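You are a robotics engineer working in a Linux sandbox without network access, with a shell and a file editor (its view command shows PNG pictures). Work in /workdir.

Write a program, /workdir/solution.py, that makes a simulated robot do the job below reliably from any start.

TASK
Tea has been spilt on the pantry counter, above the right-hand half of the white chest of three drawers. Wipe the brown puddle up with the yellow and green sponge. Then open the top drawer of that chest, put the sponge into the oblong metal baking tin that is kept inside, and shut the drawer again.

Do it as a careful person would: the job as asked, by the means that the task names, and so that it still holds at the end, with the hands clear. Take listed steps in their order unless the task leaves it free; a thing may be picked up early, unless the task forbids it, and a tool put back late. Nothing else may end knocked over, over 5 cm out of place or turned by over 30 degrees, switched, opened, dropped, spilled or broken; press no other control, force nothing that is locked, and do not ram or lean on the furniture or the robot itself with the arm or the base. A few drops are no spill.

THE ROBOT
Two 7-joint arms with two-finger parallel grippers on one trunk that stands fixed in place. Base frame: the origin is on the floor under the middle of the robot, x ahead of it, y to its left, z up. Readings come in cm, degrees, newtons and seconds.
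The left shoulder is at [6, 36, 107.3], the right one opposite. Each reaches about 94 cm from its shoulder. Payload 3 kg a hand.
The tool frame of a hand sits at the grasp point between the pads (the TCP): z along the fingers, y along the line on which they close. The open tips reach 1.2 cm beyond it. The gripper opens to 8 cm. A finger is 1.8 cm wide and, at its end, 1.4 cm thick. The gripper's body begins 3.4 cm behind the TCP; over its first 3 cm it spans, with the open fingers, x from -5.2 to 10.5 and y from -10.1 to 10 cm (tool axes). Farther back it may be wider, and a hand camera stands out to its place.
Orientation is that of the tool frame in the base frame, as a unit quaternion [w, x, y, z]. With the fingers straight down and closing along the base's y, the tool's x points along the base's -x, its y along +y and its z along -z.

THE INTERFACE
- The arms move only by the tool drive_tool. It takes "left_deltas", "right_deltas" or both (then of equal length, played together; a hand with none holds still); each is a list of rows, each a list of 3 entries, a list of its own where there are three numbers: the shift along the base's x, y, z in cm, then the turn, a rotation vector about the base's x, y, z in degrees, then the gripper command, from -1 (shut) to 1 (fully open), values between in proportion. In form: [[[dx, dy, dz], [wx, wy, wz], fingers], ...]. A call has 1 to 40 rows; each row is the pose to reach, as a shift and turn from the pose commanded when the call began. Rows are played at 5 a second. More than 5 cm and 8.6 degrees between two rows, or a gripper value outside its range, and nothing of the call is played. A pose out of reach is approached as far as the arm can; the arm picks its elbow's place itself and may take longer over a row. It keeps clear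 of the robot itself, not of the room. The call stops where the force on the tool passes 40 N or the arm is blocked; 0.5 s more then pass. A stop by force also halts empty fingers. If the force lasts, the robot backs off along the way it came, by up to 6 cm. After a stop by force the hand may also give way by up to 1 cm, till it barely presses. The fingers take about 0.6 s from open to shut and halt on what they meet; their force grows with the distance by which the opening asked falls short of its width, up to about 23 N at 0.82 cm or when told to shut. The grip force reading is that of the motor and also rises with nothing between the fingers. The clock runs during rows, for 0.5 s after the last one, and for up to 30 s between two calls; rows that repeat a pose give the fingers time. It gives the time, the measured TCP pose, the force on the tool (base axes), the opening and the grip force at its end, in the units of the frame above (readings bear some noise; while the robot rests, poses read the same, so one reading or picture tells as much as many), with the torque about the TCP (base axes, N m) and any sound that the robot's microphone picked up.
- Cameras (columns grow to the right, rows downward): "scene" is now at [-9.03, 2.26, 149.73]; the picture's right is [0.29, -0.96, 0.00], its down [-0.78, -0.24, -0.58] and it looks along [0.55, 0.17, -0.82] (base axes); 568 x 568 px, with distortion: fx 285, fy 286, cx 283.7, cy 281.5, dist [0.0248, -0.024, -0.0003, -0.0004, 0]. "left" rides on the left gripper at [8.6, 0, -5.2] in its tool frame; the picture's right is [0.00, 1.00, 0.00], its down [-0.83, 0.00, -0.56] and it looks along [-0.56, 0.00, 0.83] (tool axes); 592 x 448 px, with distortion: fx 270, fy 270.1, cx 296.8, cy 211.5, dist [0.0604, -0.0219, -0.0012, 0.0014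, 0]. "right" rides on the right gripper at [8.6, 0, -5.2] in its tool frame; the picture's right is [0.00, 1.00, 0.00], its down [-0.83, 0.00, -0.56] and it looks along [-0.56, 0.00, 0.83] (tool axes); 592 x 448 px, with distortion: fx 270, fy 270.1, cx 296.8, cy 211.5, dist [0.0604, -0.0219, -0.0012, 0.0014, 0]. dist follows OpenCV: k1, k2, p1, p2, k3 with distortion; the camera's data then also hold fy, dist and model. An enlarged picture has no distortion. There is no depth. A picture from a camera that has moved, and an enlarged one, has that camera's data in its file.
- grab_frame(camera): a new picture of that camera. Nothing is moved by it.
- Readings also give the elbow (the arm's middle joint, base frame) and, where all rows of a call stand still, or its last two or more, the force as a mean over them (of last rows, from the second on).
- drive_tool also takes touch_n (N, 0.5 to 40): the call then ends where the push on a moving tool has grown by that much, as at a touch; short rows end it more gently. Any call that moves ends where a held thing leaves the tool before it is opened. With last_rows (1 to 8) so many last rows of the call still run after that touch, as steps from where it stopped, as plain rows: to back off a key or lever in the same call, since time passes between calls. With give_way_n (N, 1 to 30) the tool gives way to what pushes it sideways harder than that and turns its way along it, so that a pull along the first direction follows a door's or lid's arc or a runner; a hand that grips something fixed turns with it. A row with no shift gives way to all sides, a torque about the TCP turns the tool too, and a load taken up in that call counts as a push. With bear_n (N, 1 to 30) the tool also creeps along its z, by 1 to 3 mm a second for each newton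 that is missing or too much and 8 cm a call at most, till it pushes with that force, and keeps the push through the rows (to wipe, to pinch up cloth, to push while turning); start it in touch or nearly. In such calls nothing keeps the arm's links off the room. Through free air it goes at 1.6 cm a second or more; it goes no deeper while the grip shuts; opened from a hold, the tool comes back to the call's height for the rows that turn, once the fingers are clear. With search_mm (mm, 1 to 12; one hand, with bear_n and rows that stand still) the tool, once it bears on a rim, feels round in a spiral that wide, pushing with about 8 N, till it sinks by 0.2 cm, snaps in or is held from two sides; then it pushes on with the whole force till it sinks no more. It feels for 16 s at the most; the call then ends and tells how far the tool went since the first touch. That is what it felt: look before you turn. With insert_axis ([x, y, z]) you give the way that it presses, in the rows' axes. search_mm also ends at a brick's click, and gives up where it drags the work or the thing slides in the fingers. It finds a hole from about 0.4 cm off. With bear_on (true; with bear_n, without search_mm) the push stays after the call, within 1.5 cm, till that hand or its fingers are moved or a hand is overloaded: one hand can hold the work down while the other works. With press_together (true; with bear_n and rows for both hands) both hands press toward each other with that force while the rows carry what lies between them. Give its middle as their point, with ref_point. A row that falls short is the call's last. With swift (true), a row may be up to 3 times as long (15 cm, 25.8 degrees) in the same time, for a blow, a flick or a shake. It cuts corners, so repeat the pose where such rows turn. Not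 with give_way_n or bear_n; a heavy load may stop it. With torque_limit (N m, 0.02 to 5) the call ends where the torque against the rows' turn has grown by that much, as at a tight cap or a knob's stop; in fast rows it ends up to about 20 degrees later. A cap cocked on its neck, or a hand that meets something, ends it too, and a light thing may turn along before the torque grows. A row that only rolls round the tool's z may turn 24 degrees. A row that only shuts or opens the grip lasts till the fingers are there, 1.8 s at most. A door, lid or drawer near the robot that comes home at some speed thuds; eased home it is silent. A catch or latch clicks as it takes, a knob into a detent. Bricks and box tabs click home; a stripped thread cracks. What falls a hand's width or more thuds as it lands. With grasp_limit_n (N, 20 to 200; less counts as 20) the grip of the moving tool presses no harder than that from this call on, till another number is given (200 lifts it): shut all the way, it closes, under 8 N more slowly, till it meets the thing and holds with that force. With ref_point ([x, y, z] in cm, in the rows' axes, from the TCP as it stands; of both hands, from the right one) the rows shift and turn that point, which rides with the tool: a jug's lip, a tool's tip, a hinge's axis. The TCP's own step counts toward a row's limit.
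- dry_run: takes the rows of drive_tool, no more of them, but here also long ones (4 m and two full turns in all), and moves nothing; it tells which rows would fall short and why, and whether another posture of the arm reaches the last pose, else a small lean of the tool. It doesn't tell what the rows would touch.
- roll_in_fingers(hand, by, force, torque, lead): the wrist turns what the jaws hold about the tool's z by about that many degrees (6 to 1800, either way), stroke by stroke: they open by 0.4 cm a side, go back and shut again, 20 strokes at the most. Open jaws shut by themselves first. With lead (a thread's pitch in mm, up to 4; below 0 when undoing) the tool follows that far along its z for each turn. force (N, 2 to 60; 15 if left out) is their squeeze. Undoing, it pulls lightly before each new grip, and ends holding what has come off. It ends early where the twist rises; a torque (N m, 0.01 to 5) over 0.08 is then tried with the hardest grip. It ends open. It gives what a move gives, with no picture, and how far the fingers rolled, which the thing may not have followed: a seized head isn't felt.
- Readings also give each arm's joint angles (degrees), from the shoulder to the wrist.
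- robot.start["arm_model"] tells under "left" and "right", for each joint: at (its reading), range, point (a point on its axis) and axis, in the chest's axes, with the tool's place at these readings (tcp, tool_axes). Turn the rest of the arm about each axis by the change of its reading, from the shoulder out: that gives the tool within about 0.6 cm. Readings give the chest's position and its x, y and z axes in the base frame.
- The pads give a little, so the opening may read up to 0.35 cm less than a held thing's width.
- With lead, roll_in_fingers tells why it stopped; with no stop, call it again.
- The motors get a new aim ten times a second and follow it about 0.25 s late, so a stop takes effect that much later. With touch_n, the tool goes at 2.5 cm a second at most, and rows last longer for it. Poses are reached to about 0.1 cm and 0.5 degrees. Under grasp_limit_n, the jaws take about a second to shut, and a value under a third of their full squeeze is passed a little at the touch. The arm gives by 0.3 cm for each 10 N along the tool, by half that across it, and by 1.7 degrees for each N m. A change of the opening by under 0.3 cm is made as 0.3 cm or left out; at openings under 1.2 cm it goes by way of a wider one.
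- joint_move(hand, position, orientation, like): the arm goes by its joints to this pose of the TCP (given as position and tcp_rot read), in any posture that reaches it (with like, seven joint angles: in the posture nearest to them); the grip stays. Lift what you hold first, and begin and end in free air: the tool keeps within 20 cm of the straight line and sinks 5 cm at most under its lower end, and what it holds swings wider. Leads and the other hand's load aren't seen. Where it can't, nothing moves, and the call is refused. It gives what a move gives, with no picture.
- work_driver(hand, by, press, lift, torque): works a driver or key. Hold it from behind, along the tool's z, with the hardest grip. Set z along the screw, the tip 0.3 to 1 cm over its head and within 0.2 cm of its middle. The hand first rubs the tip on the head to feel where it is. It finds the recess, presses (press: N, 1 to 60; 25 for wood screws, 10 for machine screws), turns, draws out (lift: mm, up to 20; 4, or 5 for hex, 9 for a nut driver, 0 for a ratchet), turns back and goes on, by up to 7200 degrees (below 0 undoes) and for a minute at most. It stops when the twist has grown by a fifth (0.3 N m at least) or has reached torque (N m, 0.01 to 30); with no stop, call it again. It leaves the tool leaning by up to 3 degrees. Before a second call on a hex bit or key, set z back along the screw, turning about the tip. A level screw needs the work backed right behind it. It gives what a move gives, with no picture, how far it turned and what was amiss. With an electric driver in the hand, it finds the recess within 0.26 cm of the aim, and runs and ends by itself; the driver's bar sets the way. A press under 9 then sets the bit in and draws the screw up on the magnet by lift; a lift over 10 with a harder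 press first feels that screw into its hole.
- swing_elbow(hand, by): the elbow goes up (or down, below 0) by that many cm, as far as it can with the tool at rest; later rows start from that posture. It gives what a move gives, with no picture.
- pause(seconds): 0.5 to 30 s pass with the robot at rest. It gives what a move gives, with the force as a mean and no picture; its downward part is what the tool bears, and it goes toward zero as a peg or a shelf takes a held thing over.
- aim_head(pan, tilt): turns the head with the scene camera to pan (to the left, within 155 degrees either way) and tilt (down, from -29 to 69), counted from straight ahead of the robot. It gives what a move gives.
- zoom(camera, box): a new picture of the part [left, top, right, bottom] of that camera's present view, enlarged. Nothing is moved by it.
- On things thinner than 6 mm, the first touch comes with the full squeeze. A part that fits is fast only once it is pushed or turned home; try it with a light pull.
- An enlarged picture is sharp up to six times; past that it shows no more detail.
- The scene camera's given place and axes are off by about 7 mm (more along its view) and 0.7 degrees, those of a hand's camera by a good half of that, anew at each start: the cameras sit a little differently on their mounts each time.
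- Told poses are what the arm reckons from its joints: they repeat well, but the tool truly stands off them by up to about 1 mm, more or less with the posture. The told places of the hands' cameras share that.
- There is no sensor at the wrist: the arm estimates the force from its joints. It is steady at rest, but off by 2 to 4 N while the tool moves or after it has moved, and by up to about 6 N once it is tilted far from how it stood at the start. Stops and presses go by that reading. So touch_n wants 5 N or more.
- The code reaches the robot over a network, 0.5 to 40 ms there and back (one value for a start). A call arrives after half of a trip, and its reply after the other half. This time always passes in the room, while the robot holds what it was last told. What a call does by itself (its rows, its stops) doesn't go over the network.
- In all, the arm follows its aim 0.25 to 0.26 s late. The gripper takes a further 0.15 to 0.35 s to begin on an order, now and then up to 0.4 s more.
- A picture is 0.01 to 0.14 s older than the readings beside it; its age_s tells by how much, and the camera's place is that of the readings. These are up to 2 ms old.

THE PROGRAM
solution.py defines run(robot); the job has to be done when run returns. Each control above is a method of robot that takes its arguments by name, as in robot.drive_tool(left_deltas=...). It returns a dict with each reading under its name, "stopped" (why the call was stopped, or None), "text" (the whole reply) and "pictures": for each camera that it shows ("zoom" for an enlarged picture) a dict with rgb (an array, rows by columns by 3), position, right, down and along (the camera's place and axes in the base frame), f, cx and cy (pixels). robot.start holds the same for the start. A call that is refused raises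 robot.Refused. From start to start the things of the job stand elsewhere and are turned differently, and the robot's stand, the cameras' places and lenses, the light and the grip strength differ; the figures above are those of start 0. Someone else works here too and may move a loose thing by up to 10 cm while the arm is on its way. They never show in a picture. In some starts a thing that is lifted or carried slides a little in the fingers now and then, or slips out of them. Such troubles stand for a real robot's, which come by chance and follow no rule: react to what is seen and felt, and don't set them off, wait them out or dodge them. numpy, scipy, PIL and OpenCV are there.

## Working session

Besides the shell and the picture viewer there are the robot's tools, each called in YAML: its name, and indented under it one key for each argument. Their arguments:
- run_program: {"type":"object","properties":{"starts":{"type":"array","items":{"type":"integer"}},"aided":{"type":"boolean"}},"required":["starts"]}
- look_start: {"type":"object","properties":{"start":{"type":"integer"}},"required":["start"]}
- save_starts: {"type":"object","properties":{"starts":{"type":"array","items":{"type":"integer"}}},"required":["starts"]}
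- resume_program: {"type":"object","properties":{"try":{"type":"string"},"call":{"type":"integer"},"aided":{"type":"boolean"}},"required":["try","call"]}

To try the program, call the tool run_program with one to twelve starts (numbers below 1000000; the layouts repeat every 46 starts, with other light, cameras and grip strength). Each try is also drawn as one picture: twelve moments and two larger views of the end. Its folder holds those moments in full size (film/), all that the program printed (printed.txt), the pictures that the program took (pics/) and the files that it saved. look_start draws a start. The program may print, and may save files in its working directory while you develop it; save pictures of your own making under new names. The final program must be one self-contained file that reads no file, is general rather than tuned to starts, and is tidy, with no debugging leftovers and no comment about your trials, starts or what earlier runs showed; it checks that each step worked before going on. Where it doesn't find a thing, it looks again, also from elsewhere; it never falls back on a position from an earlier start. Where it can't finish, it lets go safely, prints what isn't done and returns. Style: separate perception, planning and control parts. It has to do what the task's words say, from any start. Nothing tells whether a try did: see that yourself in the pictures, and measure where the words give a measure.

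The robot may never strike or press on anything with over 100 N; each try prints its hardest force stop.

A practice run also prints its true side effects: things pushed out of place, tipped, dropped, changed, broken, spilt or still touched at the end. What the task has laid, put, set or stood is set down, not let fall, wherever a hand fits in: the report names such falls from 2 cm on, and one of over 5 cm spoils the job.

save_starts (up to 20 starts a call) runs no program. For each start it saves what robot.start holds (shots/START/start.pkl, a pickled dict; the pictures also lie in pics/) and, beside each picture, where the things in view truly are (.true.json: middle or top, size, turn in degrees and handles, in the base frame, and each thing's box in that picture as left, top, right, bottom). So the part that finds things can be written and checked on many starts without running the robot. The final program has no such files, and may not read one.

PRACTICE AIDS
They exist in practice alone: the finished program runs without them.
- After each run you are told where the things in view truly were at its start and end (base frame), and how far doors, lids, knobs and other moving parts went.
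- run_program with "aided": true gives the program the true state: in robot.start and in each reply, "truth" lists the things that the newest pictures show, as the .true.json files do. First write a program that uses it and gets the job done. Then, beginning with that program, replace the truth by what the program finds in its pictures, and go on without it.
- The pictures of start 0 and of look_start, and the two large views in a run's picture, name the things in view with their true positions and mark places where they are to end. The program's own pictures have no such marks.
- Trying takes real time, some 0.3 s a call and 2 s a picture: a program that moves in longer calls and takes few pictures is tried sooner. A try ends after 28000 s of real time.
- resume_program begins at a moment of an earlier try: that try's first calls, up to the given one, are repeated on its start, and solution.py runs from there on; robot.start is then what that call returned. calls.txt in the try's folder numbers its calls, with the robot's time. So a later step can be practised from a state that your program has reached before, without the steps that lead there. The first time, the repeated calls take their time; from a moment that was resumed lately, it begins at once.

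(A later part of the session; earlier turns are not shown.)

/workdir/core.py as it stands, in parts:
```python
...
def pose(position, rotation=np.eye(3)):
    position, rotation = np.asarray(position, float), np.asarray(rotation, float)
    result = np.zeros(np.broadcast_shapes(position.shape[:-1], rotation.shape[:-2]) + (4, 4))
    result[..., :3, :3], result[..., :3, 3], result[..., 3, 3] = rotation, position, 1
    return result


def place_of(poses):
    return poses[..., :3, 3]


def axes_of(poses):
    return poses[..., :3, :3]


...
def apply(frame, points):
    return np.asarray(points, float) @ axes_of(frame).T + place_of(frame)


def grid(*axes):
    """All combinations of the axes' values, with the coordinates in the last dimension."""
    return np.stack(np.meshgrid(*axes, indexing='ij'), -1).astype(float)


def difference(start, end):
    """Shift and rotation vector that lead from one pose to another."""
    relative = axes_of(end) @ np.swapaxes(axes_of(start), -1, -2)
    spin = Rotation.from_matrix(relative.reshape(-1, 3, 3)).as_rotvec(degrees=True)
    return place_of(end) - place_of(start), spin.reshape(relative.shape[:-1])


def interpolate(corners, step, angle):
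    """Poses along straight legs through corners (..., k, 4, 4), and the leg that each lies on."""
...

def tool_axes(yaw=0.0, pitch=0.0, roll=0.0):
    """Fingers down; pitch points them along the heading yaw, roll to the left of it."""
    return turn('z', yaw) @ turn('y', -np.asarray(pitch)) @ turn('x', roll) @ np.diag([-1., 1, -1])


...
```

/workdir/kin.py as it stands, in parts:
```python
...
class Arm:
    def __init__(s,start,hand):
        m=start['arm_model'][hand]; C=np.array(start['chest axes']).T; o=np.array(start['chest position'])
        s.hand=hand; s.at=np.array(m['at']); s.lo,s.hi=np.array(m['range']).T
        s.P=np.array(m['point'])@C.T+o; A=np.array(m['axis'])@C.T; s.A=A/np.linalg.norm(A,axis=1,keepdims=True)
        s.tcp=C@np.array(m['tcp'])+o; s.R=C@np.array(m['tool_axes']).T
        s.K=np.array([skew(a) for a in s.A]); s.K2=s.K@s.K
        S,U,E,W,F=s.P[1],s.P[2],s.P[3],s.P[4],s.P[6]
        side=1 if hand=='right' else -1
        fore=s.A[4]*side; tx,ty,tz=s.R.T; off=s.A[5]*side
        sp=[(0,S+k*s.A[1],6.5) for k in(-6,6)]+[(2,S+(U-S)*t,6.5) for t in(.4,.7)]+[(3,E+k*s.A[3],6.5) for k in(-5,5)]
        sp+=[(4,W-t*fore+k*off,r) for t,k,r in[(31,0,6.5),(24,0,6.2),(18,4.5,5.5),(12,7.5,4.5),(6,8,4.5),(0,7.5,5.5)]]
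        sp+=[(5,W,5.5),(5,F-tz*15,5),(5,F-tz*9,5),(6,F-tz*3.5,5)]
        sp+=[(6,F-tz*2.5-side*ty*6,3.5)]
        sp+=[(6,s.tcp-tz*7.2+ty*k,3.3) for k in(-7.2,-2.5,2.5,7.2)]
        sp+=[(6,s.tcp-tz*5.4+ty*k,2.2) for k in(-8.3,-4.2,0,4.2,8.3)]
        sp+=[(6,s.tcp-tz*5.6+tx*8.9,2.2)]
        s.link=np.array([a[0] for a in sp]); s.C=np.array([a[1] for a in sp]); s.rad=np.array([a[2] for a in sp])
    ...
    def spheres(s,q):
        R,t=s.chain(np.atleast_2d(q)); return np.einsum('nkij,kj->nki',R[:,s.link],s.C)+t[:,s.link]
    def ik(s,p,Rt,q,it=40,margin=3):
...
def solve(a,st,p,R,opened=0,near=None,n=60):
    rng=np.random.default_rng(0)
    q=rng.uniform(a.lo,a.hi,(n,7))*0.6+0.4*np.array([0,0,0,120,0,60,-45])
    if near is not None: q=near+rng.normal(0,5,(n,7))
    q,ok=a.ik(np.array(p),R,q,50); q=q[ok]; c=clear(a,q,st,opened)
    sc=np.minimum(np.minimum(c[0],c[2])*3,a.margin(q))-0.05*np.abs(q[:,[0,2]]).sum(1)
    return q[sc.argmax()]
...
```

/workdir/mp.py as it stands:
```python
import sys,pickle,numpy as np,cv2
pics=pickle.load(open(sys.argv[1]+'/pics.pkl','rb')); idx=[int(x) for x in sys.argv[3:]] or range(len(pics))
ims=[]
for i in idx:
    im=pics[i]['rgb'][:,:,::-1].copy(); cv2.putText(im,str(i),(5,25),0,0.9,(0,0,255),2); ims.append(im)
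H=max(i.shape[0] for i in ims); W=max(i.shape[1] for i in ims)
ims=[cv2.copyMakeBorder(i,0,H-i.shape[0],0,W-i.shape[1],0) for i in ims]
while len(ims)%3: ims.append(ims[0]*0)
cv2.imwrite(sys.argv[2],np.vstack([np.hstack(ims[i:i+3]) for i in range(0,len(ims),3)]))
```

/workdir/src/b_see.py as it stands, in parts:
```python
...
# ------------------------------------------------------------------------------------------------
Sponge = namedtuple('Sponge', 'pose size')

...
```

View /workdir/v/a.png

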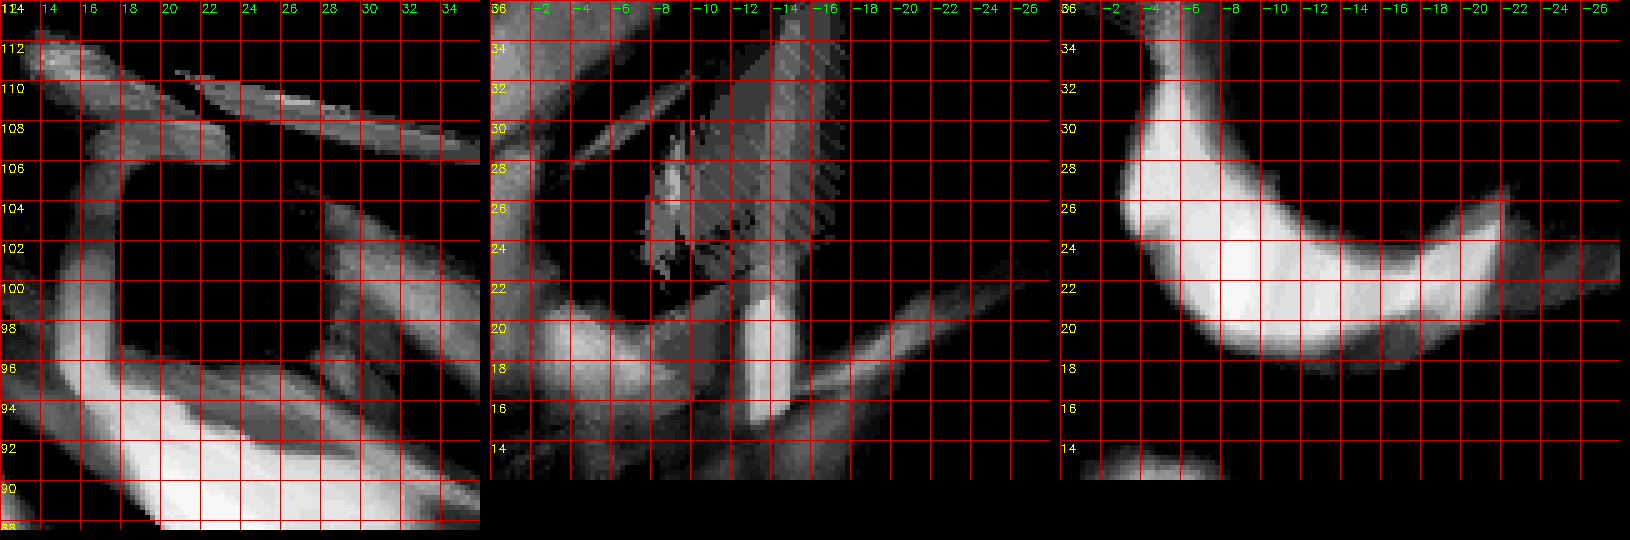

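```bash
cd /workdir && cat > src/d_model.py <<'E'
# ------------------------------------------------------------------------------------------------
# Planning: the robot's shape and the room to keep clear of
# ------------------------------------------------------------------------------------------------
Boxes = namedtuple('Boxes', 'frame middle half')
Leg = namedtuple('Leg', 'room width hold touching', defaults=(8.0, None, False))
Hold = namedtuple('Hold', 'pose size')

PLATFORM_FRONT = 16.0
FINGER_PARTS = 6
WRIST_RADIUS = 4.8


def boxes(spans, frame=np.eye(4)):
    spans = np.array(spans, float)
    return Boxes(frame, spans.mean(2), np.abs(spans[..., 1] - spans[..., 0]) / 2)


def box_corners(middle, half):
    return middle + grid(*[(-1, 1)] * 3).reshape(8, 3) * half


def hand_boxes(width):
    """Fingers, palm, camera and, last, the axis of the wrist, in the tool's frame."""
    fingers = [[(-1, 1), (side * (width / 2 + inner), side * (width / 2 + outer)), depth]
               for inner, outer, depth in ((0, 1.4, (-0.7, 1.2)), (0.6, 2, (-1.5, -0.7)),
                                           (0, 2.6, (-4, -1.5)))
               for side in (1, -1)]
    return boxes(fingers + [[(-1.9, 1.9), (-10.2, 10.2), (-7, -3.6)],
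                            [(-3, 3), (-10.2, 10.2), (-14.5, -7)],
                            [(-5.2, 0), (-2.2, 2.2), (-7.6, -3.9)],
                            [(0, 7), (-0.8, 0.8), (-10.5, -6.8)],
                            [(6.8, 10.6), (-1.7, 1.7), (-8.4, -4.2)],
                            [(0, 0), (0, 0), (-25, -15)]])


def pantry(base, opening=0.0, tin=None):
    """Everything that the arms keep out of, with the drawer drawn out by opening."""
    face, back = FRONT_FACE - opening, FRONT_BACK - opening
    wide, inside = (-FRONT_HALF, FRONT_HALF), (-DRAWER_HALF, DRAWER_HALF)
    furniture = [[(COUNTER_EDGE, 60), (-100, 50), (84.6, COUNTER_Z)],
                 [(SLIT_N, 60), (-100, 50), (80, COUNTER_Z)],
                 [(-1, 60), (-100, 50), (0, 52)],
                 [(FRONT_FACE, 60), (-100, 50), (0, 59)],
                 [(SLIT_N, 60), (35, 50), (0, 85)],
                 [(SLIT_N, 60), (-100, -35), (0, 85)],
                 [(-200, 60), (-100, -39), (0, COUNTER_Z)]]
    drawer = [[(face, back), wide, (59, FRONT_TOP)],
              [(face, 45), inside, (59, DRAWER_FLOOR)],
              [(face, 45), (-4, DRAWER_HALF), (59, 68.7)],
              [(face, 45), (-11, -4), (59, 66.5)]]
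    for side in 1, -1:
        drawer += [[(face, 45), (side * DRAWER_HALF, side * 35.2), (59, 78)],
                   [(-0.6 - opening, face), (side * 15.5, side * 25.1), (69.4, 71)]]
    walls = [[(45, 60), (-100, 50), (0, 250)],
             [(-4, 60), (47, 60), (0, 250)],
             [(-200, -75), (47, 60), (0, 250)],
             [(-200, 45), (-100, -62), (87, 250)]]
    clutter = [[(9, 33.2), (3.8, 39), (87, 93.3)],
               [(15, 22), (-15.4, -12.7), (92.5, 108.5)],
               [(19.8, 37), (-19, -9.5), (87, 112)],
               [(21.5, 35), (-22.7, -5.7), (87, 110)],
               [(21.5, 26), (-6, -2.5), (87, 92.5)],
               [(15, 45), (-65, -33), (87, 116)],
               [(-100, 20), (-100, -49), (87, 130)]]
    trunk = [[(-20, PLATFORM_FRONT), (-50, 50), (69, 74)],
             [(-10, 10), (-10, 10), (0, 70)],
             [(-17, -5), (-6, 6), (70, 160)],
             [(-9, 14), (27, 45), (70, 100)],
             [(-9, 14), (-45, -27), (70, 100)]]
    room = [boxes(trunk, base), boxes(furniture + drawer + walls + clutter)]
    if tin is not None:
        long, short, tall = TIN[0] / 2, TIN[1] / 2, (0, TIN[2])
        room.append(boxes([span for side in (1, -1) for span in (
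            [(side * (long - 0.6), side * long), (-short, short), tall],
            [(-long, long), (side * (short - 0.2), side * short), tall])], tin))
    return room


def free_travel(base):
    """How far the drawer can come out before a corner of its front nears the robot's platform."""
    openings = np.arange(0, DRAWER_TRAVEL + 0.1, 0.25)
    front = grid(FRONT_FACE - openings, np.linspace(-FRONT_HALF, FRONT_HALF, 40), [0])[:, :, 0]
    x, y, _ = np.moveaxis(apply(np.linalg.inv(base), front), -1, 0)
    blocked = ((x < PLATFORM_FRONT + 0.7) & (np.abs(y) < 51)).any(1)
    return openings[~np.maximum.accumulate(blocked)].max(initial=0)


def box_gaps(poses, parts, room, near=8.0):
    """Distance, up to near, of each part that rides on the poses from the room (separating axes)."""
    flat = poses.reshape(-1, 4, 4)
    gaps = np.full((len(flat), len(parts.middle)), near, np.float32)
    for frame, middle, half in room:
        local = (np.linalg.inv(frame) @ flat).astype(np.float32)
        axes = np.swapaxes(axes_of(local), 1, 2)
        centres = parts.middle.astype(np.float32) @ axes + place_of(local)[:, None]
        extents = parts.half.astype(np.float32) @ np.abs(axes)
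        lowest, highest = (centres - extents).min((0, 1)), (centres + extents).max((0, 1))
        close = ((middle - half < highest + near) & (middle + half > lowest - near)).all(1)
        for box, size in zip(middle[close].astype(np.float32), half[close].astype(np.float32)):
            apart = np.abs(centres - box) - extents - size
            gap = np.maximum(np.maximum(apart[..., 0], apart[..., 1]), apart[..., 2])
            i, j = np.nonzero(gap < gaps)
            own, offset, reach = axes[i], centres[i, j] - box, parts.half[j]
            gap = np.maximum(gap[i, j], (np.abs(np.einsum('nij,nj->ni', own, offset)) - reach
                                         - np.abs(own) @ size).max(1))
            for a, b, c in (0, 1, 2), (1, 2, 0), (2, 0, 1):
                across = np.abs(own[:, :, a])
                edge = (np.abs(offset[:, c, None] * own[:, :, b] - offset[:, b, None] * own[:, :, c])
                        - size[b] * np.abs(own[:, :, c]) - size[c] * np.abs(own[:, :, b])
                        - reach[:, [1, 2, 0]] * across[:, [2, 0, 1]]
                        - reach[:, [2, 0, 1]] * across[:, [1, 2, 0]])
                length = np.sqrt(np.maximum(1 - across ** 2, 0))
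                gap = np.maximum(gap, np.where(length > 0.05, edge / (length + 1e-6), -99).max(1))
            gaps[i, j] = np.minimum(gaps[i, j], gap)
    return gaps.reshape(poses.shape[:-2] + (-1,))


def hand_gaps(poses, leg):
    """Clearance of each part of the hand and, last, of what it holds."""
    gaps = box_gaps(poses, hand_boxes(leg.width), leg.room)
    gaps[..., -1] -= WRIST_RADIUS
    load = np.full(gaps.shape[:-1] + (1,), np.inf)
    if leg.hold is not None:
        half = leg.hold.size / 2 - [0, 0, 1.0 if leg.touching else 0]
        held = poses @ np.reshape(leg.hold.pose, (-1, 1, 4, 4))
        load = box_gaps(held, Boxes(None, np.zeros((1, 3)), half[None]), leg.room)
    elif leg.touching:
        gaps[..., :FINGER_PARTS] = np.inf
    return np.concatenate([gaps, load.reshape(gaps.shape[:-1] + (1,))], -1)


def point_gaps(points, group):
    local = apply(np.linalg.inv(group.frame), points).astype(np.float32)
    gaps = np.full(points.shape[:-1], np.inf, np.float32)
    for middle, half in zip(group.middle.astype(np.float32), group.half.astype(np.float32)):
        outside = np.maximum(np.abs(local - middle) - half, 0)
        gaps = np.minimum(gaps, np.einsum('...i,...i', outside, outside))
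    return np.sqrt(gaps)


class Arm:
    """Kinematics of one arm, and its shape as a set of spheres."""
    UPPER, LINKS = 4, 15

    def __init__(self, start, hand, base):
        model = start['arm_model'][hand]
        trunk = base @ pose(start['chest position'], np.transpose(start['chest axes']))
        self.hand = hand
        self.zero = np.array(model['at'])
        self.low, self.high = np.transpose(model['range'])
        self.points = apply(trunk, model['point'])
        self.axes = np.array(model['axis']) @ axes_of(trunk).T
        self.axes /= np.linalg.norm(self.axes, axis=1, keepdims=True)
        self.tool = trunk @ pose(model['tcp'], np.transpose(model['tool_axes']))
        self.skew = np.cross(np.eye(3), self.axes[:, None])
        _, shoulder, upper, elbow, wrist = self.points[:5]
        mirror = 1 if hand == 'right' else -1
        along, aside = mirror * self.axes[4:6]
        spheres = [(0, shoulder + k * self.axes[1], 6.5) for k in (-6, 6)]
        spheres += [(2, shoulder + k * (upper - shoulder), 6.5) for k in (0.4, 0.7)]
        spheres += [(3, elbow + k * self.axes[3], 6.5) for k in (-5, 5)]
        spheres += [(4, wrist - back * along + out * aside, radius) for back, out, radius in (
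            (31, 0, 6.5), (24, 0, 6.2), (18, 4.5, 5.5), (12, 7.5, 4.5), (6, 8, 4.5), (0, 7.5, 5.5))]
        spheres += [(5, wrist, 5.5)] + [(5, apply(self.tool, [0, 0, -h]), 5) for h in (25.3, 19.3)]
        spheres += [(6, apply(self.tool, centre), radius) for centre, radius in (
            ((0, -6.5, -9), 6.5), ((0, 6.5, -9), 6.5), ((8.6, 0, -6), 3), ((0, 0, -2), 5.5))]
        self.link, self.centres, self.radii = (np.array(column) for column in zip(*spheres))

    def chain(self, joints):
        angles = np.radians(joints - self.zero)[..., None, None]
        turns = np.eye(3) + np.sin(angles) * self.skew + (1 - np.cos(angles)) * (self.skew @ self.skew)
        rotation, shift = np.eye(3), np.zeros(3)
        rotations, shifts = [], []
        for j, point in enumerate(self.points):
            shift = shift + rotation @ point
            rotation = rotation @ turns[..., j, :, :]
            shift = shift - rotation @ point
            rotations.append(rotation)
            shifts.append(shift)
        return np.stack(rotations, -3), np.stack(shifts, -2)

    def forward(self, joints):
        rotations, shifts = self.chain(joints)
        return pose(shifts[..., 6, :], rotations[..., 6, :, :]) @ self.tool

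    def spheres(self, joints):
        rotations, shifts = self.chain(joints)
        return (np.einsum('...kij,kj->...ki', rotations[..., self.link, :, :], self.centres)
                + shifts[..., self.link, :])

    def inverse(self, targets, joints, rounds):
        """Postures near the given ones that reach the targets, and whether each does."""
        joints = joints.copy()
        todo = np.arange(len(joints))
        for _ in range(rounds):
            rotations, shifts = self.chain(joints[todo])
            now = pose(shifts[:, 6], rotations[:, 6]) @ self.tool
            shift, spin = difference(now, targets[todo])
            error = np.hstack([shift, 20 * np.radians(spin)])
            off = np.abs(error).max(1) > 0.1
            todo = todo[off]
            if not len(todo):
                break
            axes = np.einsum('nkij,kj->nki', rotations[off], self.axes)
            points = np.einsum('nkij,kj->nki', rotations[off], self.points) + shifts[off]
            motion = np.concatenate([np.cross(axes, place_of(now[off])[:, None] - points), 20 * axes], 2)
            damped = np.swapaxes(motion, 1, 2) @ motion + 2 * np.eye(6)
            step = np.degrees(motion @ np.linalg.solve(damped, error[off, :, None]))[..., 0]
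            step *= np.minimum(1, 25 / (np.abs(step).max(1, keepdims=True) + 1e-9))
            joints[todo] = np.clip(joints[todo] + step, self.low, self.high)
        return joints, ~np.isin(np.arange(len(joints)), todo)

    def stretch(self, poses):
        """Least distance from shoulder to wrist that each pose takes."""
        x, y, z = np.moveaxis(np.einsum('...ji,...j->...i', axes_of(poses),
                                        self.points[1] - place_of(poses)), -1, 0)
        return np.hypot(np.hypot(x, y) - 8.8, z + 21)

    def gaps(self, joints, room, others):
        """Least clearance of the links from the room, the trunk, the other arm and each other."""
        centres = self.spheres(joints)
        trunk, *things = room
        links = slice(self.UPPER, self.LINKS)
        gaps = [point_gaps(centres[..., 2:self.LINKS, :], group) - self.radii[2:self.LINKS]
                for group in things]
        gaps.append(point_gaps(centres[..., links, :], trunk) - self.radii[links])
        for own, far, radii in ((slice(10, None), centres[..., None, :self.UPPER, :], self.radii[:self.UPPER]),
                                (slice(self.UPPER, None), others, self.radii)):
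            apart = np.linalg.norm(centres[..., own, None, :] - far, axis=-1) - radii
            gaps.append(apart.min(-1) - self.radii[own])
        return np.concatenate(gaps, -1).min(-1)


E
cat > src/e_search.py <<'E'
# ------------------------------------------------------------------------------------------------
# Planning: search for hand paths and arm postures
# ------------------------------------------------------------------------------------------------
# A motion is a family of hand paths: ranges of its parameters, and a function that turns arrays of
# them into the paths' corners, the legs between the corners and a cost for each path.
Motion = namedtuple('Motion', 'ranges build')
Plan = namedtuple('Plan', 'hand corners legs joints cost')

INFEASIBLE = 100.0


def shortfall(value, wanted, least):
    """0 from wanted on, 1 at least, and prohibitive below that."""
    lack = np.maximum(wanted - value, 0) / (wanted - least)
    return np.where(lack > 1, INFEASIBLE + lack, lack ** 2)


class Planner:
    """Finds the cheapest path of a motion that an arm can follow with room to spare."""

    def __init__(self, arms):
        self.arms = arms
        self.random = np.random.default_rng(0)

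    def trace(self, motion, values):
        corners, legs, cost = motion.build(**dict(zip(motion.ranges, values.T)))
        corners = np.stack(np.broadcast_arrays(*corners), 1)
        poses, on_leg = interpolate(corners, 2.5, 10)
        return corners, legs, poses, on_leg, cost + np.zeros(len(values))

    def hand_cost(self, arm, motion, values):
        _, legs, poses, on_leg, cost = self.trace(motion, values)
        gaps = np.min([hand_gaps(poses[:, on_leg == i], leg).min(1) for i, leg in enumerate(legs)], 0)
        cost += 4 * shortfall(gaps[:, :FINGER_PARTS].min(1), 1.0, -0.1)
        cost += 4 * shortfall(gaps[:, FINGER_PARTS:-1], 2.0, 0.1).sum(1)
        cost += 4 * shortfall(gaps[:, -1], 1.2, -0.1)
        return cost + 4 * shortfall(-arm.stretch(poses).max(1), -65, -71.3)

    def arm_cost(self, arm, motion, values, seeds, now, others):
        """Cost of following each path from a posture near its seed, and those postures."""
        _, legs, poses, on_leg, _ = self.trace(motion, values)
        track = np.zeros(poses.shape[:2] + (7,))
        track[:, 0], fine = arm.inverse(poses[:, 0], seeds, 40)
        for k in range(1, poses.shape[1]):
            track[fine, k], fine[fine] = arm.inverse(poses[fine, k], track[fine, k - 1], 8)
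        cost = np.full(len(values), 10 * INFEASIBLE)
        if fine.any():
            path = track[fine]
            gaps = np.min([arm.gaps(path[:, on_leg == i], leg.room, others).min(1)
                           for i, leg in enumerate(legs)], 0)
            slack = np.minimum(path - arm.low, arm.high - path).min((1, 2))
            jump = np.abs(np.diff(path, axis=1)).max((1, 2))
            cost[fine] = (5 * shortfall(gaps, 5, 0.3) + 4 * shortfall(slack, 25, 5)
                          + 3 * shortfall(-jump, -12, -30)
                          + np.linalg.norm(path[:, 0] - now, axis=1) / 200)
        return cost, track[:, 0]

    def vary(self, values, copies, spread, low, high):
        """Copies of each set of values with a few changed, the first of them as it was."""
        shape = (len(values), copies, len(low))
        noise = self.random.normal(0, spread, shape) * (self.random.random(shape) < 0.4)
        noise[:, 0] = 0
        return np.clip(values[:, None] + noise * (high - low), low, high).reshape(-1, len(low))

    def plan_for(self, hand, motion, now, others, stay=False):
        """The best plan for one hand; with stay, it starts from the present posture."""
        arm = self.arms[hand]
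        low, high = np.transpose(list(motion.ranges.values())).astype(float)
        values = self.random.uniform(low, high, (80 * len(low), len(low)))
        cost = self.hand_cost(arm, motion, values)
        values = values[np.argsort(cost)[:60]]
        for spread in (0.25, 0.2, 0.15, 0.1, 0.1, 0.05, 0.05)[:len(low) // 2]:
            trials = self.vary(values, 8, spread, low, high)
            cost = self.hand_cost(arm, motion, trials).reshape(-1, 8)
            values = trials[8 * np.arange(len(values)) + cost.argmin(1)]
        cost = self.hand_cost(arm, motion, values)
        copies = 1 if stay else 8
        values, cost = np.repeat(values, copies, 0), np.repeat(cost, copies)
        seeds = self.random.uniform(arm.low, arm.high, (len(values), 7))
        seeds = 0.7 * seeds + 0.3 * now
        seeds[::copies] = now
        extra, seeds = self.arm_cost(arm, motion, values, seeds, now, others)
        best = np.argsort(cost + extra)[:10]
        values, seeds = values[best], seeds[best]
        for spread in 0.15, 0.1, 0.05, 0.03:
            trials = self.vary(values, 14, spread, low, high)
            seeds = np.repeat(seeds, 14, 0) if stay else self.vary(seeds, 14, spread / 2, arm.low, arm.high)
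            cost, seeds = self.arm_cost(arm, motion, trials, seeds, now, others)
            cost += self.hand_cost(arm, motion, trials)
            best = 14 * np.arange(len(values)) + cost.reshape(-1, 14).argmin(1)
            values, seeds, cost = trials[best], seeds[best], cost[best]
        winner = cost.argmin()
        corners, legs, *_ = self.trace(motion, values[winner:winner + 1])
        return Plan(hand, corners[0], legs, seeds[winner], cost[winner])

    def route(self, hand, start, goal, leg, others):
        """Postures that lead through free air from start to goal, or None."""
        arm = self.arms[hand]

        def clearance(joints):
            return np.minimum(arm.gaps(joints, leg.room, others), hand_gaps(arm.forward(joints), leg).min(-1))

        at_start, at_goal = clearance(np.array([start, goal]))

        def free(a, b):
            line = np.linspace(a, b, 40, axis=-2)
            wanted = np.minimum(at_start - 0.3 + np.abs(line - start).max(-1) / 15,
                                at_goal - 0.3 + np.abs(line - goal).max(-1) / 15)
            return (clearance(line) > np.minimum(wanted, 2.5)).all(-1)

        if free(start, goal):
            return [goal]
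        for spread in 15, 30, 50:
            vias = np.linspace(start, goal, 1200) + self.random.normal(0, spread, (1200, 7))
            vias = np.clip(vias, arm.low + 5, arm.high - 5)
            vias = vias[clearance(vias) > 3]
            detour = np.linalg.norm(vias - start, axis=1) + np.linalg.norm(vias - goal, axis=1)
            vias = vias[np.argsort(detour)[:400]]
            first, last = free(start, vias), free(vias, goal)
            if (first & last).any():
                return [vias[first & last][0], goal]
            if first.any() and last.any():
                pairs = np.array(list(product(vias[first][:20], vias[last][:20])))
                pairs = pairs[free(pairs[:, 0], pairs[:, 1])]
                if len(pairs):
                    return [*pairs[np.abs(pairs[:, 0] - pairs[:, 1]).sum(1).argmin()], goal]
        return None


E
python3 mp.py runs/008_start5 v/a.png; python3 mp.py runs/008_start4 v/b.png; python3 -c "
import cv2,numpy as np
a=np.vstack([cv2.imread('v/a.png')[:1136,:],cv2.imread('v/b.png')[:1136]]); a=(255*(a/255.)**.7).astype(np.uint8); cv2.imwrite('v/a.png',np.vstack([a[:448],a[568:568+448],a[1136:1136+448],a[1704:1704+448]]))"
```

```text
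(no output)
```

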